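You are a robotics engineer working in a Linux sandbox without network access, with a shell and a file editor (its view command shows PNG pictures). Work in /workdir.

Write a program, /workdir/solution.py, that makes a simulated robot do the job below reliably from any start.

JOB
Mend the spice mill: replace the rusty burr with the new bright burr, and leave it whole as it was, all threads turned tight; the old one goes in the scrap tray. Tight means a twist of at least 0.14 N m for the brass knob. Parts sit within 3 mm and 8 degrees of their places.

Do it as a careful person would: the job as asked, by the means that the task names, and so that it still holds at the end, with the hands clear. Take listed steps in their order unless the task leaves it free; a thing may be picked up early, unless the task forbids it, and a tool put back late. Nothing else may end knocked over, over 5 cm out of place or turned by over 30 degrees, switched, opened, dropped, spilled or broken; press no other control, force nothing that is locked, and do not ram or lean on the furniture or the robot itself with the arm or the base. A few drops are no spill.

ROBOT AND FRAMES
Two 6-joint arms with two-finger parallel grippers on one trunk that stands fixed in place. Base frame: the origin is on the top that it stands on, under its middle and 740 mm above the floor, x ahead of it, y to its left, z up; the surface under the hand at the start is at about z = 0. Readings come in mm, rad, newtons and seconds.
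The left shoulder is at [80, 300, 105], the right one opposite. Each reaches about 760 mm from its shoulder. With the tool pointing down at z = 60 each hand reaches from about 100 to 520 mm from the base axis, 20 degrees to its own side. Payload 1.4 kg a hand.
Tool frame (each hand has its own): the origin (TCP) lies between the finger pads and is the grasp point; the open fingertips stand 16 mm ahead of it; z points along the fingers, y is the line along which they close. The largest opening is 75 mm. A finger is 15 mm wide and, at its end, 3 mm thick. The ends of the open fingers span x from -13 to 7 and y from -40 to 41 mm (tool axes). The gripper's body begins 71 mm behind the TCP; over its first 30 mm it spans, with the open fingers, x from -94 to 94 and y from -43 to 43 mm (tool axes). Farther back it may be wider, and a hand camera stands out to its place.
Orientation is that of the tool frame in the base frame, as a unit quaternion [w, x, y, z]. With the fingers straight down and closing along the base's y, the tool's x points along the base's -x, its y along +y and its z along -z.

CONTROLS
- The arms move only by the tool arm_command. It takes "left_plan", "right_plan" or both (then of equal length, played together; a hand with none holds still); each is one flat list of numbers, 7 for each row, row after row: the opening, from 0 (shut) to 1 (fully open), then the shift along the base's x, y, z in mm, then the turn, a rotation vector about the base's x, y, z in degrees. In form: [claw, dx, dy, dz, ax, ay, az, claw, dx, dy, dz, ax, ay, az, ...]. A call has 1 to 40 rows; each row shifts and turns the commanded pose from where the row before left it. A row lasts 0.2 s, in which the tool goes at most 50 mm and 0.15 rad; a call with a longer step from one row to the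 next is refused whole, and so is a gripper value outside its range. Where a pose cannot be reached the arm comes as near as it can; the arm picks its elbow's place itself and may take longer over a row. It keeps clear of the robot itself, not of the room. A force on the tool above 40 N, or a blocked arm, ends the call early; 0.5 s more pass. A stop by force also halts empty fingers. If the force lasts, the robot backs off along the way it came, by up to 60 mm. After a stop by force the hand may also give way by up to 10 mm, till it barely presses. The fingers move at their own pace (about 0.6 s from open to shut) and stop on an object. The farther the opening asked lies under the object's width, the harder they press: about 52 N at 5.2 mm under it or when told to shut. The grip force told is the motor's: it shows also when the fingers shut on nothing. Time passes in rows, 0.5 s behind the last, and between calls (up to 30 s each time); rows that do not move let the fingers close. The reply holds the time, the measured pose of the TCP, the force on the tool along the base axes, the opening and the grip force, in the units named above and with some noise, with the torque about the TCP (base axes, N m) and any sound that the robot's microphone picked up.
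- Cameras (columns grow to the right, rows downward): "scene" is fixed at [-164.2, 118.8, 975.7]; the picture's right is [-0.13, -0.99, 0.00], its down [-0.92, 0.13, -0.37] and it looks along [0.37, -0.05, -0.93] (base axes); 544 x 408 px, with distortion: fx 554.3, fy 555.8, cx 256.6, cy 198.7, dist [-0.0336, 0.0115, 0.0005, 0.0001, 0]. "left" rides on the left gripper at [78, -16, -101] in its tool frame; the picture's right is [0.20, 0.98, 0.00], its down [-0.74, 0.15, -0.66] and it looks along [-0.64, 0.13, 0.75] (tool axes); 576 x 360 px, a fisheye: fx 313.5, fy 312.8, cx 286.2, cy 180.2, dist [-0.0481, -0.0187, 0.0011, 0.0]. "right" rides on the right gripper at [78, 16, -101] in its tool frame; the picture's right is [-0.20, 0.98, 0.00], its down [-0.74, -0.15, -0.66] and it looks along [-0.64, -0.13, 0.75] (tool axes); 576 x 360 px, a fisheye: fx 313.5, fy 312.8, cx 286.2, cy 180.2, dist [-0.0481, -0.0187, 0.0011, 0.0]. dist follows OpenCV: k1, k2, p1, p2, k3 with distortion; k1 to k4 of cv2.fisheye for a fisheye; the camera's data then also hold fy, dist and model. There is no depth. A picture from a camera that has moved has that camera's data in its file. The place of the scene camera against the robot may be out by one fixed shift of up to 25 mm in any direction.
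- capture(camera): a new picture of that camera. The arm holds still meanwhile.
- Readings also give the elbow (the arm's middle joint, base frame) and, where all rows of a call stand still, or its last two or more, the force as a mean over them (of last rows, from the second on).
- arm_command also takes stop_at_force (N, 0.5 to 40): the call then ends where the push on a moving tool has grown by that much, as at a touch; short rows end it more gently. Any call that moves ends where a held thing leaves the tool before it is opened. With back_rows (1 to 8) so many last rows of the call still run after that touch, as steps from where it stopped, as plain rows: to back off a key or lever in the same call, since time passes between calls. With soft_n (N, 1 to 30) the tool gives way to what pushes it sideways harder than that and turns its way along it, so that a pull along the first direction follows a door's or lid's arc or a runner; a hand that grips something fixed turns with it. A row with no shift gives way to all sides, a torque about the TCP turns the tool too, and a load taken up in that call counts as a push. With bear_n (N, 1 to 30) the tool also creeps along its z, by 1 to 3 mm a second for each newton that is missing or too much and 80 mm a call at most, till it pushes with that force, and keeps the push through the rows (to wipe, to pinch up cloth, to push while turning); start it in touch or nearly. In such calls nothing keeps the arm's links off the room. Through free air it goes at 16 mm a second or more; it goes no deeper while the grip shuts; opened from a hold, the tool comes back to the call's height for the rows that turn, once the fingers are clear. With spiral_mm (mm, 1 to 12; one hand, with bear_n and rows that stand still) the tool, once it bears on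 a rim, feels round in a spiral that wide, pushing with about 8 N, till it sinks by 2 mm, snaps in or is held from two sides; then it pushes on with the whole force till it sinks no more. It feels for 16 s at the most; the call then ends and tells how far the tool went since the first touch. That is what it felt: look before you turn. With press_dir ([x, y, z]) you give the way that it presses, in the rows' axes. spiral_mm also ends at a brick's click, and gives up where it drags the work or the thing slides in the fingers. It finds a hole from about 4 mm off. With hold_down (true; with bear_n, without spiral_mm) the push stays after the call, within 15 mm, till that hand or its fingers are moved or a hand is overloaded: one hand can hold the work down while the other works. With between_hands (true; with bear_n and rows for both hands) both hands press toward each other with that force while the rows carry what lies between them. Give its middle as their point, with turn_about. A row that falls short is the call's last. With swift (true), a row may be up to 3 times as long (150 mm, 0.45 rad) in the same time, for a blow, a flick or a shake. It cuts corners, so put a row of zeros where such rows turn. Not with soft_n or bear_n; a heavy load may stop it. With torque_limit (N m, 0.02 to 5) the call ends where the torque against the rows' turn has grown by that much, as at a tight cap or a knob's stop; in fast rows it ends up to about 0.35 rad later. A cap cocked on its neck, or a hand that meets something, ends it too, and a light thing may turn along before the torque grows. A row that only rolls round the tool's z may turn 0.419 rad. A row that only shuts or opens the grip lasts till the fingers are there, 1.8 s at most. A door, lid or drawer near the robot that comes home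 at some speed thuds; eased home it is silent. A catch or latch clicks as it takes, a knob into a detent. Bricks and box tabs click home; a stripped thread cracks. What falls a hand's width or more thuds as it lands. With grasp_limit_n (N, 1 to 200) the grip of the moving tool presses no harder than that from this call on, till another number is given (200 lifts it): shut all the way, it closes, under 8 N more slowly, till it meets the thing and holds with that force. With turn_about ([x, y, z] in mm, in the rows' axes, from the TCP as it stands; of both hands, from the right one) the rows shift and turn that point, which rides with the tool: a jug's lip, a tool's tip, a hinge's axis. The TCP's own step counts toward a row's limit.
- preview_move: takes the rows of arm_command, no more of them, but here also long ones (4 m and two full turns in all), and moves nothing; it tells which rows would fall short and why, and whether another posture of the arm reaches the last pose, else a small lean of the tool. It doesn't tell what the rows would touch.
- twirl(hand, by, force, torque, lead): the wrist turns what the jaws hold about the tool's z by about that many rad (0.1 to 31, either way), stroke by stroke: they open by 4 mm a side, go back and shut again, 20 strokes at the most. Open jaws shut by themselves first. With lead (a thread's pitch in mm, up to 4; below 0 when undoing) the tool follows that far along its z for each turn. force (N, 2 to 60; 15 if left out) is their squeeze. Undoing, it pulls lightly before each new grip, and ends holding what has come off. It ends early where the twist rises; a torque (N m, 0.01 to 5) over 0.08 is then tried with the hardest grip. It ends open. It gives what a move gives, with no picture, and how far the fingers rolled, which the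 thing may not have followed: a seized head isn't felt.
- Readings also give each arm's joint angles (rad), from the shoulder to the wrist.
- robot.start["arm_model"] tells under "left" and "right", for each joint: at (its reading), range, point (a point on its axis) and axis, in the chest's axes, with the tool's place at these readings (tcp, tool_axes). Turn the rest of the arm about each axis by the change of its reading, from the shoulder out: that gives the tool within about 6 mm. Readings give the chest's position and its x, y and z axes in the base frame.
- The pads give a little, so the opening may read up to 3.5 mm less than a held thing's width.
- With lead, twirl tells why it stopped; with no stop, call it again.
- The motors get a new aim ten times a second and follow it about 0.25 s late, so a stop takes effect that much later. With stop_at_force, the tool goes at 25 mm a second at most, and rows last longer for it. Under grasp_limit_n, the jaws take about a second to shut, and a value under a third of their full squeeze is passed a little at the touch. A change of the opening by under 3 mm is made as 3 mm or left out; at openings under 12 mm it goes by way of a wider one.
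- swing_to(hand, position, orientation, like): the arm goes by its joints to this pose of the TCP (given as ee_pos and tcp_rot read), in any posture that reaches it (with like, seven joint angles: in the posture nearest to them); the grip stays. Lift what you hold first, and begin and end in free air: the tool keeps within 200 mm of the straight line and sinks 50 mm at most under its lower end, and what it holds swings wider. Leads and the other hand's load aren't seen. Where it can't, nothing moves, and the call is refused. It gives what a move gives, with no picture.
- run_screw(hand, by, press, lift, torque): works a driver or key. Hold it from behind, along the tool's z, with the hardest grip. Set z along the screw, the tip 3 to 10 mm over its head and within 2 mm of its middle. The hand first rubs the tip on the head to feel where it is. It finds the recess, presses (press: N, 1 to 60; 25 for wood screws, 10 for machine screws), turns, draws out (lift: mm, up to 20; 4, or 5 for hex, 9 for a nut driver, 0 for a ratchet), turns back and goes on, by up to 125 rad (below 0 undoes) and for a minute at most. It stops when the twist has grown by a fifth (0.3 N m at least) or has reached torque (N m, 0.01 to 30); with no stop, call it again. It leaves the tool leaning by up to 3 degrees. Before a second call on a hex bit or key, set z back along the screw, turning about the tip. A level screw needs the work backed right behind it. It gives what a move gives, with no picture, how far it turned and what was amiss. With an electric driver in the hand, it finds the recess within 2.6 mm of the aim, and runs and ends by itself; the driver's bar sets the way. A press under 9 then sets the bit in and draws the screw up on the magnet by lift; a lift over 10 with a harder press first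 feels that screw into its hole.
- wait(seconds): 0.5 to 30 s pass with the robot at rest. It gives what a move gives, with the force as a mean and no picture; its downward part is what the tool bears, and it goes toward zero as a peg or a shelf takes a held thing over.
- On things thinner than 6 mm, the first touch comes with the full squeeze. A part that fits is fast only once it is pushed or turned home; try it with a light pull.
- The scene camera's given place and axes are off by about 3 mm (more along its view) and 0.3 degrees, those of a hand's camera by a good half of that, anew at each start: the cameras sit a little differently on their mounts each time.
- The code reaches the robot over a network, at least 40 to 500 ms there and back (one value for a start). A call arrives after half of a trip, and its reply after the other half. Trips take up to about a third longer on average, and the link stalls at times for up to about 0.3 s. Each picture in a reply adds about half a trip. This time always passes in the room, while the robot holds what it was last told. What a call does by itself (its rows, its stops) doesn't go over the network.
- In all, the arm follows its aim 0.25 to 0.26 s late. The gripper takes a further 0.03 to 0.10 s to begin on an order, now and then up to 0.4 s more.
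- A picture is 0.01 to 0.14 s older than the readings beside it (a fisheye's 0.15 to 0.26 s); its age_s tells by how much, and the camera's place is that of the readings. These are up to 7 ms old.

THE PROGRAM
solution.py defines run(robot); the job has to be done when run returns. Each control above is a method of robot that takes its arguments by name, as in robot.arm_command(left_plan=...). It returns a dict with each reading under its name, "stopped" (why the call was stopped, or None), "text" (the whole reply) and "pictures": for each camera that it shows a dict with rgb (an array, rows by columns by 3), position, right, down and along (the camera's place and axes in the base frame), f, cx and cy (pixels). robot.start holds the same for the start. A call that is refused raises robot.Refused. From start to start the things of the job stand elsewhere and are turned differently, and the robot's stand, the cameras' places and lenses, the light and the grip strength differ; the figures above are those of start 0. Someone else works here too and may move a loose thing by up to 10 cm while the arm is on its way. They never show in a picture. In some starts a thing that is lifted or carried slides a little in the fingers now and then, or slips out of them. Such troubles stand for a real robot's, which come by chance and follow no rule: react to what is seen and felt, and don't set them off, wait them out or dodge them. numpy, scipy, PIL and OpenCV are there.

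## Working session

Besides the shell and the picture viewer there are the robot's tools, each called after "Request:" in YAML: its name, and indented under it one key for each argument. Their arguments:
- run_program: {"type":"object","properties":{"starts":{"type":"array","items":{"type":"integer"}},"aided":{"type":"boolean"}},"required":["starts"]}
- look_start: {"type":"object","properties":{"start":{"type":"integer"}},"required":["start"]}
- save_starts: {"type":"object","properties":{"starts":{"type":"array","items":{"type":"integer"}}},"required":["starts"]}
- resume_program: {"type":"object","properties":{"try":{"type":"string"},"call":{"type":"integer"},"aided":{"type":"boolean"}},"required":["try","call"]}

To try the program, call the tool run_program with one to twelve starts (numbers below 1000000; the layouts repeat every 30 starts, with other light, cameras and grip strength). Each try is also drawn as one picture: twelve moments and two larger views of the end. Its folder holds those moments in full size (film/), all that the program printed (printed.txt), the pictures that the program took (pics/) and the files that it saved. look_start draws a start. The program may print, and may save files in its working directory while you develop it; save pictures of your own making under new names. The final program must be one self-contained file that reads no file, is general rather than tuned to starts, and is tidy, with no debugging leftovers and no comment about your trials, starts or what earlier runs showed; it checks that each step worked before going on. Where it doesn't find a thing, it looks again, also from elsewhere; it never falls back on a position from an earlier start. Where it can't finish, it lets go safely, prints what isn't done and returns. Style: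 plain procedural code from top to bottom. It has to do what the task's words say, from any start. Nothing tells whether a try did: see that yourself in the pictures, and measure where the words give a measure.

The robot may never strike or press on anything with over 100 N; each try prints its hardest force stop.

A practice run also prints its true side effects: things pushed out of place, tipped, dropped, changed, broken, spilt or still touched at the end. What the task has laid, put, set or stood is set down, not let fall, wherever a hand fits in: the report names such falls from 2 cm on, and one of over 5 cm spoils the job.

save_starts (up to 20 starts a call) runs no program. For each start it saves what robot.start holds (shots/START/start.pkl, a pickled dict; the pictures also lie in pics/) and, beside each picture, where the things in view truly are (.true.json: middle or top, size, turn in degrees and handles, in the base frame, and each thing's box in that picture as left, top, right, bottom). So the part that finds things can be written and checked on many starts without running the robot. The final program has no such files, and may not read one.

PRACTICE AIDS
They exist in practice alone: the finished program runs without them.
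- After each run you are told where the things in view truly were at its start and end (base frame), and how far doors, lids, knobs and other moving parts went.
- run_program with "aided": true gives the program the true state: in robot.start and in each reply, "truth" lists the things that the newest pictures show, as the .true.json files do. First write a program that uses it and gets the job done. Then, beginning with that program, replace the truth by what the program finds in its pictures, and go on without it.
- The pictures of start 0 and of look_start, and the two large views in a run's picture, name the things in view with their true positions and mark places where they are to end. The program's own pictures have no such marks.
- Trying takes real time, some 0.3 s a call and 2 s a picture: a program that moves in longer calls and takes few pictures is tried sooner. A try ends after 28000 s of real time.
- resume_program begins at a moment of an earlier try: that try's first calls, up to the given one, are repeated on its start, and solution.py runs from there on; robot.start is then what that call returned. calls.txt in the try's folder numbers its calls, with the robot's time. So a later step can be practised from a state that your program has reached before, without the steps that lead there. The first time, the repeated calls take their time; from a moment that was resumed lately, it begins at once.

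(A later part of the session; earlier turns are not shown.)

```bash
cd /workdir && cat dev/f_find.py
```

```text
# ---------------------------------------------------------------- looking, and learning where the hands truly are

AREA = ((-40, 560), (-480, 480))
NEAR_SIDE = 330.0
UNSEEN = block(*AREA, (0, 72))


def look(arm):
    picture = arm.robot.capture(camera=arm.side)["pictures"][arm.side]
    axes = Rotation.from_matrix(np.array([picture["right"], picture["down"], picture["along"]]).T).as_matrix()
    arm.q = inverse(arm, frame(axes, picture["position"]) @ inv(CAMERA_MOUNT[arm.side]), arm.q)[0]
    view = new_view(picture, pose(arm) @ arm.mount, placed(gripper(arm.gap), pose(arm)))
    view.arm, view.q, view.tool = arm, arm.q, pose(arm)
    return view


def renew(view):
    """Brings a picture's place up to date with the calibration."""
    tool = pose(view.arm, view.q)
    view.hidden = placed(view.hidden, tool @ inv(view.tool))
    view.tool, view.camera = tool, tool @ view.arm.mount


def wake(arm):
    """Draws the hand back from where it starts and finds, from the outline of its fingers, how its camera sits."""
    base = arm.points[0]
    move(arm, tool_pose((base[0] + 190, base[1], 160), 0, 5), give=20)
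    for turn in (-40, -10, -70):
        move(arm, tool_pose((base[0] + 170, base[1], 175), turn * np.sign(base[1]), 8), give=20)
        view = look(arm)
        bare = SimpleNamespace(**{**vars(view), "hidden": view.hidden[4:]})
        found = fit(bare, [(gripper(arm.gap)[:4], "black")], view.tool, (2.5, 2.5, 2.5, 0.1, 0.1, 0.1), (14, 10, 7, 4, 2, 2))
        if found.support > 0.5:
            arm.mount = inv(found.T) @ view.camera
            break
    arm.open_view = view
    plan_lookouts(arm)


def plan_lookouts(arm):
    """Lists postures to look from, with their cameras' frames."""
    base, arm.lookouts = arm.points[0], []
    for radius in range(140, 400, 50):
        for height, lean in ((105, 0), (150, 0), (200, 15), (250, 30), (315, 45)):
            q = joints_for(arm, tool_pose((base[0] + radius, base[1], height), 0, lean))
            if q is not None:
                arm.lookouts += [np.r_[swing, q[1:5], roll] for swing in np.radians(range(-30, 121, 10))
                                 for roll in np.radians(range(-110, 111, 22))]
    arm.cameras = np.array([pose(arm, q) @ arm.mount for q in arm.lookouts])


def prospects(arm, cameras, points, near, far):
    """How well each camera frame would show each point: clear of the fingers, steeply and from close by."""
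    offsets = points - cameras[:, None, :3, 3]
    seen, length = offsets @ cameras[:, :3, :3], np.linalg.norm(offsets, axis=2)
    clear = cv2.erode(arm.open_view.free.astype(np.uint8), np.ones((25, 25)), borderValue=0)
    uv = project(arm.open_view, seen)
    shown = lookup(clear, uv) * in_picture(arm.open_view, uv) * (seen[..., 2] > 0.5 * length)
    return shown * ramp(length, far, near) * ramp(-offsets[..., 2] / length, 0.3, 1.0)


def look_at(job, points, near, far, arms=None, weights=1.0, unlike=()):
    """Takes the picture that shows most of points, from another side than the views unlike.

    Gives it together with how well it shows each point.
    """
    points, options = np.reshape(points, (-1, 3)), []
    blocking = [] if job.mill is None else [turned((45, 0), (52, RIM), at=job.mill[:2, 3])]
    for arm in arms or [arm for arm in job.arms if arm.load is None]:
        quality = prospects(arm, arm.cameras, points, near, far)
        effort = np.abs(np.array(arm.lookouts) - arm.q).max(1) + 2 * arm.resting
        liking = 1 - 0.04 * effort - 0.3 * min(job.failures, 1) * job.random.random(len(effort))
        for view in unlike:
            liking *= 0.3 + 0.7 * ramp(np.linalg.norm(arm.cameras[:, :3, 3] - view.camera[:3, 3], axis=1), 0, 120)
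        for k in np.argsort(-(quality * weights).sum(1) * liking)[:200]:
            for piece in blocking:
                quality[k] *= entry(piece, arm.cameras[k, :3, 3], points, 3.0) > 0.97
            options.append(((quality[k] * weights).sum() * liking[k], arm, arm.lookouts[k], quality[k]))
    scene, hand = obstacles(job), open_hand(FULL_GAP)
    for score, arm, q, quality in sorted(options, key=lambda option: -option[0]):
        if score > 0 and clearance(scene, apply(pose(arm, q), hand)) > TRAVEL_MARGIN + 6 and route(job, arm, q, 10):
            travel(job, arm, q)
            if arm.opening < FULL_GAP:
                set_opening(arm, FULL_GAP)
            return look(arm), quality
    raise Trouble("there is no place to look from")


def table_grid(z, step):
    x, y = np.meshgrid(np.arange(*AREA[0], step), np.arange(*AREA[1], step))
    return np.dstack([x, y, np.full(x.shape, z)])


def level_map(view, z, step, known=(), reach=480):
    """The level z over the table as a grid: its points, their pixels, and which of them the picture shows."""
    points = table_grid(z, step)
    seen = apply(inv(view.camera), points)
    uv, length = project(view, seen), np.linalg.norm(seen, axis=2)
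    free = lookup((view.free & ~cover(view, known)).astype(np.float32), uv) > 0.99
    return points, uv, free & in_picture(view, uv) & (seen[..., 2] > 0.4 * length) & (length < reach)


def near_to(points, near, radius=36):
    """Which of points lie over or under the surroundings of near; all do where near is None."""
    return near is None or np.linalg.norm(points[..., :2] - near[:2], axis=-1) < radius


def moved(image, dx, dy):
    return np.roll(image, (-round(dy), -round(dx)), (0, 1))


def peak(score):
    return np.unravel_index(np.argmax(score), score.shape)


def calibrate(job):
    """Fits the joints' offsets and the mill's place to all sightings of the mill."""
    def misfit(x):
        mill = shift(x[0], x[1], RIM) @ spin(x[2])
        offsets = {arm.side: np.radians(x[3 + 6 * k:9 + 6 * k]) for k, arm in enumerate(job.arms)}
        return np.concatenate([x[3:] / 1.5] + [weight @ difference(mill, forward(arm, q + offsets[arm.side])[0] @ seen)
                                               for arm, q, seen, weight in job.sightings])

    first = np.r_[job.mill[:2, 3], heading(job.mill[:3, 0]), np.degrees(np.concatenate([arm.offsets for arm in job.arms]))]
    x = least_squares(misfit, first, method="lm").x
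    mill = shift(x[0], x[1], RIM) @ spin(x[2])
    for thing in mounted(job):
        thing.T = mill @ inv(job.mill) @ thing.T
    job.mill = mill
    for k, arm in enumerate(job.arms):
        arm.offsets = np.radians(x[3 + 6 * k:9 + 6 * k])


def sight_mill(job, view, span=16):
    """Fits the mill into a picture and improves the calibration by it; tells whether it was seen well."""
    arm, knob = view.arm, job.things.knob
    marks = [knob] if knob.mounted and abs(knob.T[2, 3] - KNOB_SEAT) < 0.1 else []
    parts = [(MILL, "red")] + [(placed(KNOB[:1], shift(z=KNOB_SEAT - RIM)), "brass") for _ in marks]
    T = slide(view, parts, job.mill, span)[0]
    others = placed(standing_about(job, marks), T @ inv(job.mill))
    if arm.load:
        others += placed(arm.load.shape, view.tool @ arm.load.in_hand)
    found = fit(view, parts, T, (15, 15, 15, 3, 3, 5), (min(span * 0.6, 16), 8, 6, 4, 2, 2), others)
    if found.support < 0.85:
        sight = view.camera[:3, 3] - found.T[:3, 3]
        starts = [displaced(found.T, np.r_[part * sight, 0, 0, 0]) for part in (-0.04, 0.04)]
        found = max([found] + [fit(view, parts, T, (15, 15, 15, 3, 3, 5), (4, 2, 2, 2), others) for T in starts],
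                    key=lambda one: one.support)
    if found.support < 0.6 or found.count < 120:
        return False
    noise = 4 * np.linalg.inv(found.information) + np.diag(np.r_[[0.8] * 3, np.radians([0.3, 0.3, 0.6])] ** 2)
    seen = inv(view.tool) @ found.T
    job.sightings.append((arm, view.q, seen, np.linalg.inv(np.linalg.cholesky(noise))))
    calibrate(job)
    top, arm.trim = (0, 0, KNOB_SEAT - RIM), np.zeros(3)
    arm.trim = apply(job.mill, top) - apply(pose(arm, view.q) @ seen, top)
    renew(view)
    return True


# ---------------------------------------------------------------- finding things

def crank_sweep(job):
    return turned((85, 100), (85, 146), at=job.mill[:2, 3])


def spot_on_shaft(job, thing, views):
    """The frame of a thing that sits on the mill's shaft, in its seat or a little higher; None if views do not show it there."""
    others = placed_things(job, [thing]) + placed(SHAFT, job.mill)
    parts = [(BURR, None)] if thing.seat == BURR_SEAT else thing.parts
    strengths, rises, best = [edge_strength(view, grow=2) for view in views], np.arange(-3, 14)[:, None] * UP, (0, None)
    for yaw in range(0, 360 if thing is job.things.crank else 90, 4):
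        T = on_mill(job, thing.seat, yaw)
        scores = np.mean([likeness(view, strength, parts, T, rises, others + view.hidden)
                          for view, strength in zip(views, strengths)], axis=0)
        best = max(best, (scores.max(), shift(*rises[np.argmax(scores)]) @ T), key=lambda one: one[0])
    score, T = best
    job.score = score
    if score < convincing(parts):
        return None
    fits = [fit(view, parts, T, (2, 2, 2, 3, 3, 15), (2, 2, 2, 2), others) for view in views]
    return T @ spin(np.median([heading((inv(T) @ found.T)[:3, 0]) for found in fits]))


def look_over_mill(job, views, radius):
    """Adds a picture of the top of the mill, from a new side, to views."""
    top = [apply(on_mill(job, z, yaw), (r, 0, 0)) for z, r in ((RIM, 40), (130, radius)) for yaw in range(0, 360, 45)]
    views.append(look_at(job, top, 110 + radius, 310 + radius, [nearest_arm(job)], unlike=views)[0])
    sight_mill(job, views[-1])


def find_on_shaft(job, thing):
    """Looks from several sides whether a thing sits on the shaft, and notes how; gives the pictures."""
    views, is_crank = [], thing is job.things.crank
    job.unknown = [crank_sweep(job)] if thing.T is None or job.things.crank.mounted else []
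    thing.T, thing.mounted, thing.last_seen = None, False, job.mill[:3, 3]
    while thing.T is None and len(views) < 4:
        look_over_mill(job, views, 80 if is_crank else 25)
        if len(views) > 1:
            thing.T = spot_on_shaft(job, thing, views[-2:])
    thing.mounted, job.unknown = thing.T is not None, []
    return views


def evidence(job, view, cue, points, known):
    """What a picture says about something of that colour at each of points: from -3 (no) over 0 (hidden) to 1 (yes)."""
    if cue is None:
        hopper = cover(view, placed([turned((42, -3), (42, -2))], job.mill))
        throat = cover(view, placed([turned((22, -40), (22, -30))] + SHAFT, job.mill))
        says = np.where(hopper & ~throat, 1 - 4 * ramp(view.cues["red"], 0.15, 0.5), 0)
    else:
        says = 4 * ramp(cv2.dilate(view.cues[cue], np.ones((3, 3))), 0.1, 0.5) - 3
    return lookup(says.astype(np.float32), pixels(view, points)[:, None])[:, 0] * visible(view, points, known)


def spot_in_mill(job, thing, views):
    """The frame of a thing that lies anyhow in or on the mill, such that it fills what the views show of it; or None."""
    known, step, size = placed(HOLLOW_MILL + SHAFT, job.mill) + placed_things(job, [thing]), 3.0, np.array([61, 61, 54])
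    corner = job.mill[:3, 3] * (1, 1, 0) - (90, 90, 0)
    cells = corner + step * np.indices(size).reshape(3, -1).T
    taken = np.any([np.max(cells @ piece.planes[:, :3].T + piece.planes[:, 3], axis=1) < -1 for piece in known if not piece.mark], axis=0)
    fields = [np.where(taken, -3, np.mean([evidence(job, view, cue, cells, known) for view in views], axis=0)) for _, cue in thing.parts]
    cores = [np.vstack([0.85 * p + 0.15 * p.mean(0) for p in (scatter([piece]) for piece in shape if not piece.mark)])
             for shape, _ in thing.parts]
    cores = [job.random.permutation(core)[:120 // len(cores)] for core in cores]
    seeds = cells[(fields[-1] > 0.6) & (cells[:, 2] > 30)]

    def suits(turns, places):
        total = 0
        for field, core in zip(fields, cores):
            index = np.round((core @ turns.as_matrix().transpose(0, 2, 1) + (places - corner)[:, None]) / step).astype(int)
            total = total + field[np.ravel_multi_index(np.moveaxis(index, 2, 0), size, mode="clip")].mean(1)
        return total / len(cores)

    found, strengths = [], [edge_strength(view, grow=2) for view in views]
    for _ in range(6 if len(seeds) > 20 else 0):
        turns = Rotation.random(4000, job.random)
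        places = job.random.choice(seeds, 4000) - turns.apply(job.random.choice(cores[-1], 4000))
        for spread in np.geomspace(1, 0.08, 14):
            best = np.argsort(-suits(turns, places))[np.arange(2000) // 20]
            jolts = spread * job.random.normal(size=(2000, 6)) * job.random.random((2000, 1))
            wobble, pivots = Rotation.from_rotvec(0.6 * jolts[:, 3:]), turns[best].apply(cores[-1].mean(0))
            turns, places = wobble * turns[best], places[best] + pivots - wobble.apply(pivots) + 7 * jolts[:, :3]
        best = np.argmax(suits(turns, places))
        T = frame(turns[best].as_matrix(), places[best])
        for view in views * 2:
            T = fit(view, thing.parts, T, (0.7, 0.7, 0.7, 2, 2, 2), (2, 2), known).T
        edges = np.mean([likeness(view, strength, [(thing.shape, None)], T, others=known + view.hidden)[0]
                         for view, strength in zip(views, strengths)])
        found.append((suits(Rotation.from_matrix(T[None, :3, :3]), T[None, :3, 3])[0], edges, T))
    job.scores = [round(one[0], 2) for one in found] + [round(one[1], 2) for one in found]
    fill, edges, T = max(found, key=lambda one: one[0] + 2 * one[1], default=(0, 0, None))
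    job.score = edges
    return T if fill > 0.15 and edges > 0.4 else None


def seated(thing):
    return thing.mounted and thing.T[2, 3] < thing.seat + 3.5


def find_mill(job):
    """The mill is where all pictures agree that something red stands; the leaflet's drawings do not agree."""
    cells = table_grid(50, 40).reshape(-1, 3)
    weights, views, votes = np.exp(-((cells[:, 0] - 200) / 150) ** 2 - (cells[:, 1] / 200) ** 2), [], 0
    job.unknown = [block(*AREA, (0, 140))]
    for count in range(8):
        job.mill = None
        view = look_at(job, cells, 500, 800, [job.arms[count // 2 % 2]], weights, views)[0]
        points, uv, shown = level_map(view, 50, 4, reach=700)
        votes += cv2.blur(shown * (lookup(view.cues["red"], uv) - 0.3), (17, 17))
        views.append(view)
        if count >= 3 and votes.max() > 0.8:
            job.mill = shift(*points[peak(votes)][:2], RIM)
            turns = [job.mill @ spin(yaw) for yaw in range(0, 360, 15)]
            job.mill = max(turns, key=lambda T: sum(slide(view, [(MILL, "red")], T, 30, view.hidden)[1] for view in views))
            if sum(sight_mill(job, view, 36) for view in views) >= 2:
                return views
            job.sightings = []
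    raise Trouble("the mill cannot be found")


def study_mill(job):
    """Looks at the mill from close by with both hands, and notes how its parts sit."""
    things, views = job.things, []
    things.knob.T, things.rusty.T = on_mill(job, KNOB_SEAT), on_mill(job, BURR_SEAT)
    things.knob.mounted = things.rusty.mounted = True
    around = [apply(on_mill(job, z, yaw), (r, 0, 0)) for z, r in ((0, 50), (RIM, 52), (140, 75)) for yaw in range(0, 360, 45)]
    job.unknown = [crank_sweep(job)]
    for arm in sorted(job.arms, key=lambda arm: arm.resting):
        for _ in range(3):
            views.append(look_at(job, around, 260, 520, [arm], unlike=views)[0])
            sight_mill(job, views[-1], 30)
    for view in views:
        view.arm.trim = np.zeros(3)
        renew(view)
    T = spot_on_shaft(job, things.crank, views)
    if T is None:
        raise Trouble("the crank cannot be seen on the mill")
    job.crank_yaw = heading(T[:3, 0])
    things.crank.T, things.crank.mounted, job.unknown = on_mill(job, CRANK_SEAT, job.crank_yaw), True, []
    things.rusty.T = on_mill(job, BURR_SEAT, job.crank_yaw)
    return views


def map_background(job, views):
    """Notes what else stands on the table, such as the leaflet: broad patches that no picture shows as bare table."""
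    points = table_grid(0, 4)
    odd, seen = 0.5 * (points[..., 0] > NEAR_SIDE), 0.5
    for view in views:
        renew(view)
        _, uv, shown = level_map(view, 0, 4, placed(MILL, job.mill) + TRUNK, 650)
        odd, seen = odd + lookup(view.cues["paper"], uv) * shown, seen + shown
    taken = (cv2.blur(odd / seen, (9, 9)) > 0.5) & (points[..., 0] > 200) & ~near_to(points, job.tray[:3, 3], 90)
    taken = cv2.dilate(cv2.morphologyEx(taken.astype(np.uint8), cv2.MORPH_OPEN, np.ones((9, 9))), np.ones((11, 11)))
    count, labels = cv2.connectedComponents(taken)
    patches = [points[labels == label][:, :2] for label in range(1, count)]
    job.background = [leaning([(AREA[0][1], -900), (AREA[0][1], 900)])]
    job.background += [leaning(patch[ConvexHull(patch).vertices]) for patch in patches if np.ptp(patch[:, 1]) > 170]


def match(view, parts, frames, spots, known, whole=False):
    """How well parts suit the picture in the best of frames, moved to the best of spots; and their frame there.

    With whole, each of the parts has to show.
    """
    uncovered = ~cover(view, known)
    coarse, fine = edge_strength(view, uncovered, 3), edge_strength(view, uncovered)
    tiles, starts, best = (spots[:, :2] - spots[:, :2].min(0, initial=1000)) // 75 @ (1, 100), [], (0.0, None)
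    for tile in np.unique(tiles):
        middle = spots[tiles == tile].mean(0)
        shifts = spots[tiles == tile] - middle
        for T in frames:
            scores = likeness(view, coarse, parts, shift(*middle) @ T, shifts)
            starts.append((scores.max(), shift(*middle + shifts[np.argmax(scores)]) @ T))
    for _, T in sorted(starts, key=lambda start: -start[0])[:6]:
        T = fit(view, parts, T, (5, 5, 3, 2, 2, 8), (4, 2, 2, 2), known).T
        if not whole or all(likeness(view, fine, [part], T, others=known + view.hidden)[0] > 0.35 for part in parts):
            best = max(best, (likeness(view, fine, parts, T, others=known + view.hidden)[0], T), key=lambda one: one[0])
    return best


def spot_tray(job, view, near=None):
    """The tray's frame, or None. Unlike the leaflet, which is as pale, it has the table all round it."""
    known = placed(MILL, job.mill) + TRUNK + [piece for thing in mounted(job) for piece in placed(thing.shape, thing.T)]
    points, uv, shown = level_map(view, 0, 4, known)
    tin = lookup(view.cues["tin"], uv) * shown
    inner, middle, outer = (cv2.boxFilter(tin, -1, (size, size), normalize=False) for size in (21, 41, 53))
    spots = points[(inner > 110) & (outer - middle < 0.5 * inner) & near_to(points, near, 70)]
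    frames = [spin(yaw) for yaw in range(0, 180, 6)]
    score, T = match(view, [(TRAY[:1], "tin"), (TRAY[1:], None)], frames, spots, known)
    job.score = score
    return shift(*T[:2, 3]) @ spin(heading(T[:3, 0])) if score > 0.5 else None


def square_yaw(view, T, others=()):
    """Fits a burr's top into a picture, however its square is turned."""
    tries = [fit(view, [(BURR, None)], T @ spin(yaw), (3, 3, 2, 0.5, 0.5, 12), (4, 2, 2), others) for yaw in range(0, 90, 15)]
    return max(tries, key=lambda found: found.support)


def floor_at(job, points):
    if job.tray is None:
        return 0.0
    return TRAY_FLOOR * np.all(np.abs(apply(inv(job.tray), points)[..., :2]) < (60, 45), axis=-1)


def spot_bore(job, view, near=None):
    """The frame of the bright burr where it stands upright, from the dark bore in its light top; or None."""
    points, uv, shown = level_map(view, 71.5, 1, TRUNK, 420)
    light = lookup(view.light, uv)
    rim = np.min([moved(light, 6.2 * np.cos(a), 6.2 * np.sin(a)) for a in np.arange(12) * np.pi / 6], axis=0)
    tint = cv2.blur(lookup(np.maximum(view.red, np.abs(view.yellow)), uv), (13, 13))
    score = (np.minimum(rim, 0.3) - cv2.blur(light, (5, 5))) * (tint < 0.2) * (rim > -0.45) * shown * near_to(points, near)
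    if score.max() < 0.5:
        return None
    found = square_yaw(view, shift(*points[peak(score)][:2]), placed(MILL, job.mill))
    return found.T if found.support > 0.4 else None


def spot_lying(job, view, thing, near=None):
    """The frame of a thing in whichever attitude of rest suits the picture best, the noted one in doubt; or None."""
    known = placed(MILL + SHAFT, job.mill) + TRUNK + placed_things(job, [thing])
    points, uv, shown = level_map(view, 12, 3, known, 380)
    cue = thing.parts[0][1]
    if cue:
        shown &= cv2.dilate(cv2.blur(lookup(view.cues[cue], uv) * shown, (3, 3)), np.ones((17, 17))) > 0.5
    spots = points[shown & near_to(points, near)]
    spots[:, 2] = floor_at(job, spots)
    best, lying = convincing(thing.parts), None
    job.score = 0; job.scores = []
    for rest in thing.rests:
        frames = [resting(thing, spin(yaw) @ rest, np.zeros(3)) for yaw in range(0, 360, 12)]
        score, T = match(view, thing.parts, frames, spots, known, whole=thing.T is None)
        if T is not None and cue is None and np.median(lookup(view.red, pixels(view, apply(T, thing.points))[None])) > 0.25:
            continue
        job.score = max(job.score, score); job.scores.append(round(score, 2))
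        if score > convincing(thing.parts) and thing.T is not None and (rest[2, :3] @ thing.T[2, :3] > 0.9):
            score += 0.1
        if score > best:
            best, lying = score, T
    return lying


def alike(points, A, B):
    """Whether a shape takes up about the same room at A as at B."""
    a, b = apply(A, points), apply(B, points)
    offset = b.mean(0) - a.mean(0)
    return np.linalg.norm(offset) < 30 and KDTree(a + offset).query(b)[0].max() < 16


def search(job, name, spot, points, around, views=()):
    """Looks over the table, from around on, till spot finds a frame for points that a second, closer look bears out."""
    cells = table_grid(30, 30).reshape(-1, 3)
    weights = 1 / (1 + (np.linalg.norm(cells[:, :2] - around[:2], axis=1) / 110) ** 4)
    size, views, tried = np.ptp(points, axis=0).max() / 2 + 5, list(views), []
    for _ in range(20 + len(views)):
        if views:
            view = views.pop()
            renew(view)
        else:
            view, quality = look_at(job, cells, 300, 450, weights=weights, unlike=tried[-2:])
            weights = weights * (1 - 0.85 * np.minimum(1.5 * quality, 1))
            tried.append(view)
        first, seen_from = spot(view, None), [view]
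        while first is not None and len(seen_from) < 4:
            there = apply(first, points).mean(0) * (1, 1, 0)
            patch = there + [(x, y, z) for x in (-size, 0, size) for y in (-size, 0, size) for z in (10, 45)]
            seen_from.append(look_at(job, patch, 170 + size, 500, unlike=seen_from)[0])
            second = spot(seen_from[-1], there)
            if second is not None and alike(points, first, second):
                return second
            first = second
    raise Trouble(f"the {name} cannot be found")


def find_tray(job, views=()):
    around = (job.mill if job.tray is None else job.tray)[:3, 3]
    job.tray = search(job, "scrap tray", lambda view, near: spot_tray(job, view, near), scatter(TRAY), around, views)


def find(job, thing, views=()):
    """Looks for a loose thing, first on the mill if it was lost there, and notes where it is."""
    def spot(view, near):
        if near is not None and near_to(near, job.mill[:3, 3], 130):
            sight_mill(job, view)
        standing = spot_bore(job, view, near) if thing is job.things.bright else None
        return spot_lying(job, view, thing, near) if standing is None and thing.last_seen is not None else standing

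    around = job.mill[:3, 3] if thing.last_seen is None else thing.last_seen
    if thing.last_seen is not None:
        thing.last_seen = job.mill[:3, 3]
        if near_to(around, job.mill[:3, 3], 85):
            views = find_on_shaft(job, thing)
            thing.T = thing.T if thing.mounted else spot_in_mill(job, thing, views)
            if thing.mounted or in_mill(thing):
                return
    thing.T = None
    T = search(job, thing.name, spot, thing.points, around, views)
    thing.T = settled(thing, T, floor_at(job, apply(T, thing.middle)))
```

```bash
cd /workdir && cat dev/g_hand.py dev/harness.py
```

```text
# ---------------------------------------------------------------- taking things and setting them down

def lose(thing):
    thing.T, thing.last_seen, thing.mounted = None, apply(thing.T, thing.middle), False


def upright(thing):
    return tilt(thing.T) < 15


def relocate(job, thing, view):
    """Corrects a loose thing's frame by a close picture; tells whether the thing is about where it was noted."""
    near = apply(thing.T, thing.middle)
    T = spot_bore(job, view, near) if thing is job.things.bright and upright(thing) else None
    if T is None:
        T = spot_lying(job, view, thing, near)
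    if T is None:
        lose(thing)
    else:
        thing.T = settled(thing, T, apply(T, thing.points)[:, 2].min())
    return T is not None


def in_hand_look(arm, view):
    """Measures how the load sits in the fingers, where it may have slid or swung; tells whether it was seen well."""
    thing = arm.load
    jaws = jaw_frame(thing.in_hand, thing.grip)
    view = SimpleNamespace(**{**vars(view), "camera": inv(jaws) @ arm.mount, "hidden": placed(gripper(arm.gap), inv(jaws))})
    first, pads = inv(jaws) @ gripped(thing.in_hand, thing.grip), apply(inv(jaws), (0, 0, 8))
    slides = np.array([(x, 0, z) for x in np.arange(-7, 7.1, 1) for z in np.arange(-14, 7.1, 1)])
    strength, starts = edge_strength(view), []
    for swing in range(-30, 31, 3):
        T = shift(*pads) @ frame(rot([0, np.radians(swing), 0])) @ shift(*-pads) @ first
        scores = likeness(view, strength, [(thing.shape, None)], T, slides, view.hidden)
        scores -= 0.002 * (np.linalg.norm(slides, axis=1) + abs(swing) / 2)
        starts.append((scores.max(), shift(*slides[np.argmax(scores)]) @ T))
    starts = [first] + [T for _, T in sorted(starts, key=lambda start: -start[0])[:3]]
    found = max((fit(view, thing.parts, T, (3, 0.4, 3, 0.5, 4, 8), (2, 2, 2, 2)) for T in starts), key=lambda one: one.support)
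    if found.support > 0.5:
        thing.in_hand = jaws @ found.T
    return found


def foot(arm):
    """The frame of the thing in the hand."""
    return pose(arm) @ arm.load.in_hand


def holder(job, thing):
    return next((arm for arm in job.arms if arm.load is thing), None)


def close_on(arm, thing, width, force=200):
    set_opening(arm, 0, grasp_limit_n=force)
    if abs(arm.gap - width) > min(6, 0.7 * width):
        set_opening(arm, width + 20)
        lose(thing)
        raise Trouble(f"the fingers did not close on the {thing.name}")


def take_hold(arm, thing, grip):
    thing.in_hand, thing.grip, thing.width, arm.load = gripped(inv(pose(arm)) @ thing.T, grip), grip, arm.gap, thing


def confirm(job, thing, view):
    """Brings a thing's place against the hand up to date by a close picture; tells whether it still lies as noted."""
    noted = thing.T
    if near_to(noted[:3, 3], job.mill[:3, 3], 130):
        sight_mill(job, view)
    if thing.mounted or in_mill(thing) or np.mean(visible(view, apply(noted, thing.points), placed(MILL, job.mill))) < 0.3:
        return True
    return relocate(job, thing, view) and abs(tilt(thing.T) - tilt(noted)) < 20


def take(job, thing, planned):
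    """Goes to a thing, looks at it once more and grips it; tells whether it still lay as noted."""
    def change(grasp):
        return np.linalg.norm(difference(planned.G, grasp.G) * (1, 1, 1, 50, 50, 50))

    arm = planned.arm
    set_opening(arm, opening_for(thing, planned.grip))
    go(job, arm, backed(planned.G), give=13)
    if not confirm(job, thing, look(arm)):
        return False
    grasp = min(grasps(thing, [planned.grip], [planned.lean]), key=change, default=None)
    if grasp is None or change(grasp) > 15 or not (thing.mounted or allowed(job, arm, grasp.G)):
        return False
    move(arm, grasp.G @ shift(z=-24), within=1.2)
    if push(arm, [(grasp.G, 0 * UP, 6)]):
        raise Trouble(f"the hand was stopped short of the {thing.name}")
    relax(arm)
    close_on(arm, thing, grasp.grip.width)
    take_hold(arm, thing, grasp.grip)
    return True


def lift(arm, rise, outward=np.zeros(3)):
    """Draws the load up."""
    start = pose(arm)
    for pull in (0.5, 4, 8):
        push(arm, [(shift(*rise * (UP + outward)) @ start, pull * UP, int(rise / 7) + 2)])
        if pose(arm)[2, 3] > start[2, 3] + rise - 7:
            arm.load.mounted = False
            return
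    raise Trouble(f"the {arm.load.name} does not come up")


def lower(arm, T):
    """Lowers the load to T, or a little farther, till it rests; gives its height above T."""
    for depth in (1, 6, 11):
        goal = shift(z=-depth) @ T @ inv(arm.load.in_hand)
        push(arm, [(goal, 0 * UP, int(max(pose(arm)[2, 3] - goal[2, 3], 0) / 6) + 3), (goal, -3 * UP, 2)])
        if bearing(arm) > 2.5:
            break
    relax(arm)
    return foot(arm)[2, 3] - T[2, 3]


def let_go(arm):
    thing = arm.load
    thing.T, arm.load = foot(arm), None
    set_opening(arm, thing.width + 20)
    move(arm, backed(pose(arm)), stride=12, give=30)


def set_down(job, arm, T):
    """Puts the load down at T and looks whether it has stayed there."""
    thing, planned = arm.load, T @ inv(arm.load.in_hand)
    go(job, arm, shift(z=28) @ planned, give=12)
    in_hand_look(arm, look(arm))
    if not above_table(T @ inv(thing.in_hand)):
        T = resting(thing, planned @ thing.in_hand, np.r_[apply(T, thing.middle)[:2], floor_at(job, T[:3, 3])])
    move(arm, shift(z=14) @ T @ inv(thing.in_hand), within=2, give=15)
    if lower(arm, T) > 10:
        lift(arm, 30)
        raise Trouble(f"something is in the way of the {thing.name}")
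    let_go(arm)
    thing.T = settled(thing, thing.T, floor_at(job, apply(T, thing.middle)))
    relocate(job, thing, look(arm))


def place_for(job, arm, thing, in_hand, spots, tilts, liked=lambda T: True):
    """A frame on one of spots in which level jaws can put the thing down with about the first of tilts that can be had."""
    attitudes = [frame((tool_pose((0, 0, 0), 0, lean) @ in_hand)[:3, :3]) for lean in range(-56, 61, 2)]
    attitudes = [T for T in attitudes if abs(apply(T, thing.middle * (1, 1, 0))[2]) < 15]
    for wanted in tilts:
        for attitude in sorted(attitudes, key=lambda T: abs(tilt(T) - wanted))[::2]:
            if abs(tilt(attitude) - wanted) < 17:
                options = places(job, arm, thing, in_hand, spots, attitude)
                first = next(options, None)
                if first is not None:
                    return first if liked(first) else next(filter(liked, islice(options, 0, 160, 4)), first)
    return None


def righting_grasp(job, thing):
    """A grasp by which a fallen thing can be turned a quarter turn toward upright, or None."""
    def rights(arm, in_hand):
        return place_for(job, arm, thing, in_hand, free_spots(job, arm, thing), [90 * (tilt(thing.T) > 130)]) is not None

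    return choose_grasp(job, thing, thing.grips, (44, 38, 32, -34, -28), rights)


def park(job, arm):
    """Puts the load down on the table: upright, or else such that it can be righted next."""
    def handy(T):
        thing.T = settled(thing, T, 0)
        return upright(thing) or righting_grasp(job, thing) is not None

    thing, held = arm.load, foot(arm)
    spots = free_spots(job, arm, thing)
    T = place_for(job, arm, thing, thing.in_hand, spots, map(tilt, thing.rests), handy)
    thing.T = held
    for lean in (0, 20, -20, 40):
        if T is None:
            T = next(places(job, arm, thing, thing.in_hand, spots, tool_pose((0, 0, 0), 0, lean) @ thing.in_hand), None)
    if T is None:
        raise Trouble(f"there is no free place for the {thing.name}")
    set_down(job, arm, T)


def shove(job, thing):
    """Pushes a thing out of a narrow place with the fingertips."""
    planned, noted = choose_shove(job, thing), apply(thing.T, thing.middle)
    if planned is None:
        raise Trouble(f"no hand can get at the {thing.name} where it lies")
    arm = planned.arm
    set_opening(arm, 50)
    go(job, arm, backed(planned.first), give=13)
    if confirm(job, thing, look(arm)) and np.linalg.norm(apply(thing.T, thing.middle) - noted) < 20:
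        correction = shift(*apply(thing.T, thing.middle) - noted)
        set_opening(arm, 0, grasp_limit_n=10)
        move(arm, correction @ planned.first @ shift(z=-24), within=2)
        lose(thing)
        thing.last_seen = thing.last_seen + planned.way
        push(arm, [(correction @ planned.first, 0 * UP, 6), (correction @ planned.last, 0 * UP, 16)])
        relax(arm)
        move(arm, backed(pose(arm)), stride=12, give=30)


def rearrange(job, thing):
    """Turns a fallen thing toward upright; where no hand can do that, moves it to a better place."""
    leans, crank = (0, 15, -15, 30, -30, 44), job.things.crank
    grasp = None if upright(thing) or in_mill(thing) else righting_grasp(job, thing)
    for grips in (thing.grips, thing.spare_grips):
        grasp = grasp or choose_grasp(job, thing, grips, leans, lambda *_: True)
    if grasp is None and crank.mounted and near_to(thing.T[:3, 3], job.mill[:3, 3], 130):
        take_off_crank(job)
    elif grasp is None:
        shove(job, thing)
    elif take(job, thing, grasp):
        threaded = near_to(thing.T[:3, 3], job.mill[:3, 3], 10) and tilt(thing.T) < 60
        outward = unit((apply(thing.T, thing.middle) - job.mill[:3, 3]) * (1, 1, 0))
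        lift(grasp.arm, 40 if in_mill(thing) else 25, 0.45 * outward * (in_mill(thing) and not threaded))
        park(job, grasp.arm)


def fetch(job, thing, leans, serves, arms=None, lying=False):
    """Takes a thing such that serves(arm, in_hand) holds, after righting it unless it may be lying; gives the arm."""
    for _ in range(12):
        if thing.T is None:
            find(job, thing)
        grasp = choose_grasp(job, thing, thing.grips, leans, serves, arms) if (lying or upright(thing)) and not in_mill(thing) else None
        if grasp is None:
            rearrange(job, thing)
        elif take(job, thing, grasp):
            return grasp.arm
        else:
            job.failures += 1
    raise Trouble(f"the {thing.name} cannot be taken up")


# ---- development harness
import pickle, time, traceback
np.set_printoptions(suppress=True, linewidth=200, precision=2)
LOG=[]; DBG=open('dbg.txt','w'); VIEWS=[]; STATE={}; TAP=None; JOB=None
def dbg(*a): print(*a,file=DBG); DBG.flush()
class Tap:
    def __init__(s,robot): s._r=robot; s.start=robot.start; s.Refused=robot.Refused; s.n=0; s.truth={}; s.t=0; s._t(robot.start)
    def _t(s,r):
        s.t=r.get('time_s',s.t)
        for t in r.get('truth') or []:
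            if 'centre' in t: s.truth[t['name']]=t
    def __getattr__(s,name):
        f=getattr(s._r,name)
        def g(**kw):
            r=f(**kw); s.n+=1; s._t(r); LOG.append((name,kw,{k:v for k,v in r.items() if k!='pictures'}))
            if r.get('stopped'): dbg(f'   #{s.n} STOP',r['stopped'][:110])
            return r
        return g
def ang(T):
    a=Rotation.from_matrix(T[:3,:3]@np.diag([-1.,1,-1])).as_euler('ZYX',degrees=True); return np.round([a[0],-a[1],a[2]],1)
def fmt(x):
    if isinstance(x,np.ndarray) and x.shape==(4,4): return f"<{x[0,3]:.1f} {x[1,3]:.1f} {x[2,3]:.1f} y{heading(x[:3,0]):.1f} t{tilt(x):.1f}>"
    if isinstance(x,SimpleNamespace):
        if hasattr(x,'support'): return f"fit{fmt(x.T)} s{x.support:.2f} n{x.count}"
        if hasattr(x,'lens'): return f"view{getattr(x,'n','')}"
        if hasattr(x,'cost'): return f"{x.arm.side} c{x.cost:.1f} {x.G[:3,3].round().astype(int)} {ang(x.G)[:2]}"
        return getattr(x,'name',None) or getattr(x,'side','')
    if isinstance(x,(float,np.floating)): return f"{x:.2f}"
    if isinstance(x,(tuple,list)): return '('+' '.join(fmt(i) for i in x[:4])+')'
    if isinstance(x,np.ndarray): return str(x) if x.size<7 else ''
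    return getattr(x,'__name__',str(x))
def truth(name):
    t=[v for k,v in TAP.truth.items() if name.split()[0] in k and name.split()[-1] in k]
    return f"TRUE {t[0]['centre']} y{t[0]['yaw']} t{t[0]['tilt']}" if t else ''
DEPTH=[0]
def traced(name,enter=False):
    f=globals().get(name)
    if f is None: return
    def g(*a,**k):
        head=f"{name}({' '.join(fmt(x) for x in a if fmt(x))[:70]})"
        if enter: dbg(' '*DEPTH[0]+f"#{TAP.n} t{TAP.t:.0f} > {head}")
        DEPTH[0]+=1
        try: r=f(*a,**k)
        except Trouble as e: dbg(' '*DEPTH[0]+f"#{TAP.n} {name} TROUBLE {e}"); raise
        finally: DEPTH[0]-=1
        th=[x for x in a if isinstance(x,SimpleNamespace) and hasattr(x,'grips')]
        if (not enter or r is not None) and not (name=='sight_mill' and r) and not (name in('spot_tray','spot_bore') and r is None): dbg(' '*DEPTH[0]+f"#{TAP.n} {head if not enter else '< '+name} = {fmt(r)}",truth(th[0].name) if th else '')
        if name in('spot_lying','spot_on_shaft','spot_in_mill') or name=='spot_tray' and r is not None: DBG.seek(DBG.tell()-1); dbg(f' score {JOB.score:.2f}',np.array(JOB.scores) if name in('spot_lying','spot_in_mill') else '')
        if name in('seat_burr','thread_burr'): dbg('   foot',fmt(foot(a[-2] if name=='thread_burr' else a[0])),truth('bright'))
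        return r
    g.__name__=name; globals()[name]=g
_look=look
def look(arm):
    v=_look(arm); v.n=len(VIEWS)
    VIEWS.append(dict(tag=f'#{TAP.n}',side=arm.side,pic=v.lens,tool=v.tool,q=v.q,mount=arm.mount,gap=arm.gap,truth=dict(TAP.truth),state=snapshot())); return v
def snapshot():
    if JOB is None: return None
    return dict(arms=[{k:(v.name if k=='load' and v else v) for k,v in vars(a).items() if k not in('robot','reply','open_view','lookouts','cameras')} for a in JOB.arms],
        things={n:{k:v for k,v in vars(t).items() if k in('T','mounted','last_seen','in_hand','width','grip')} for n,t in vars(JOB.things).items()},
        job={k:v for k,v in vars(JOB).items() if k not in('robot','arms','things','sightings','random')},sightings=[(s[0].side,*s[1:]) for s in JOB.sightings])
def restore(robot,run,call=None,view=None):
    V=pickle.load(open(f'/workdir/runs/{run}/views.pkl','rb')); st=V[view]['state'] if call is None else pickle.load(open(f'/workdir/runs/{run}/state.pkl','rb'))[call]
    start=pickle.load(open(f'/workdir/runs/{run}/log.pkl','rb'))[0]
    job=new_job(SimpleNamespace(start=start)); vars(job).update(st['job']); job.random=np.random.default_rng(0)
    for n,t in st['things'].items():
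        th=getattr(job.things,n); vars(th).update(t); th.grip=th.grip if hasattr(th.grip,'T') else th.grips[0]
    job.robot=robot
    for a,d in zip(job.arms,st['arms']):
        vars(a).update(d); a.robot=robot; a.load=next((t for t in vars(job.things).values() if t.name==d['load']),None)
        w=[v for v in V if v['side']==a.side][0]; a.open_view=new_view(w['pic'],w['tool']@w['mount'],placed(gripper(w['gap']),w['tool']))
        if call is not None: plan_lookouts(a); take_reading(a,robot.start)
    job.sightings=[(job.arms[s[0]=='right'],*s[1:]) for s in st['sightings']]
    return job
def checkpoint(tag): STATE[TAP.n]=snapshot(); dbg(f'== {tag} at call {TAP.n}')
_new_job=new_job
def new_job(robot):
    global JOB; JOB=_new_job(robot); return JOB
for _n in 'find_tray find take set_down start_thread tighten rearrange shove put_in_order turn_crank thread_burr seat_burr'.split(): traced(_n,True)
for _n in 'sight_mill spot_tray spot_bore spot_lying spot_on_shaft spot_in_mill choose_grasp relocate in_hand_look lower'.split(): traced(_n)
_print=print
def print(*a,**k):
    _print(*a,**k)
    if not k and TAP: dbg('!!',*a)
_attempt=globals().get('attempt')
def attempt(job,step,*a): checkpoint(step.__name__); return _attempt(job,step,*a)
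_run=globals().get('run')
def run(robot):
    global TAP; TAP=Tap(robot)
    try: (globals().get('main') or _run)(TAP)
    except Exception: dbg(traceback.format_exc()); print(traceback.format_exc()[-200:])
    finally:
        dbg('END',TAP.n,TAP.t,'cpu',time.process_time())
        pickle.dump((robot.start,LOG),open('log.pkl','wb')); pickle.dump(VIEWS,open('views.pkl','wb')); pickle.dump(STATE,open('state.pkl','wb'))
def overlay(view,items,sc=1.5):
    im=cv2.resize((255*(view.rgb[:,:,::-1]/255)**.7).astype(np.uint8),None,fx=sc,fy=sc,interpolation=cv2.INTER_CUBIC)
    for shape,T in items:
        for p in outline(view,shape,T,view.hidden,3).uv: cv2.circle(im,tuple(((p+.5)*sc).astype(int)),1,(0,255,0),-1)
    return im
```

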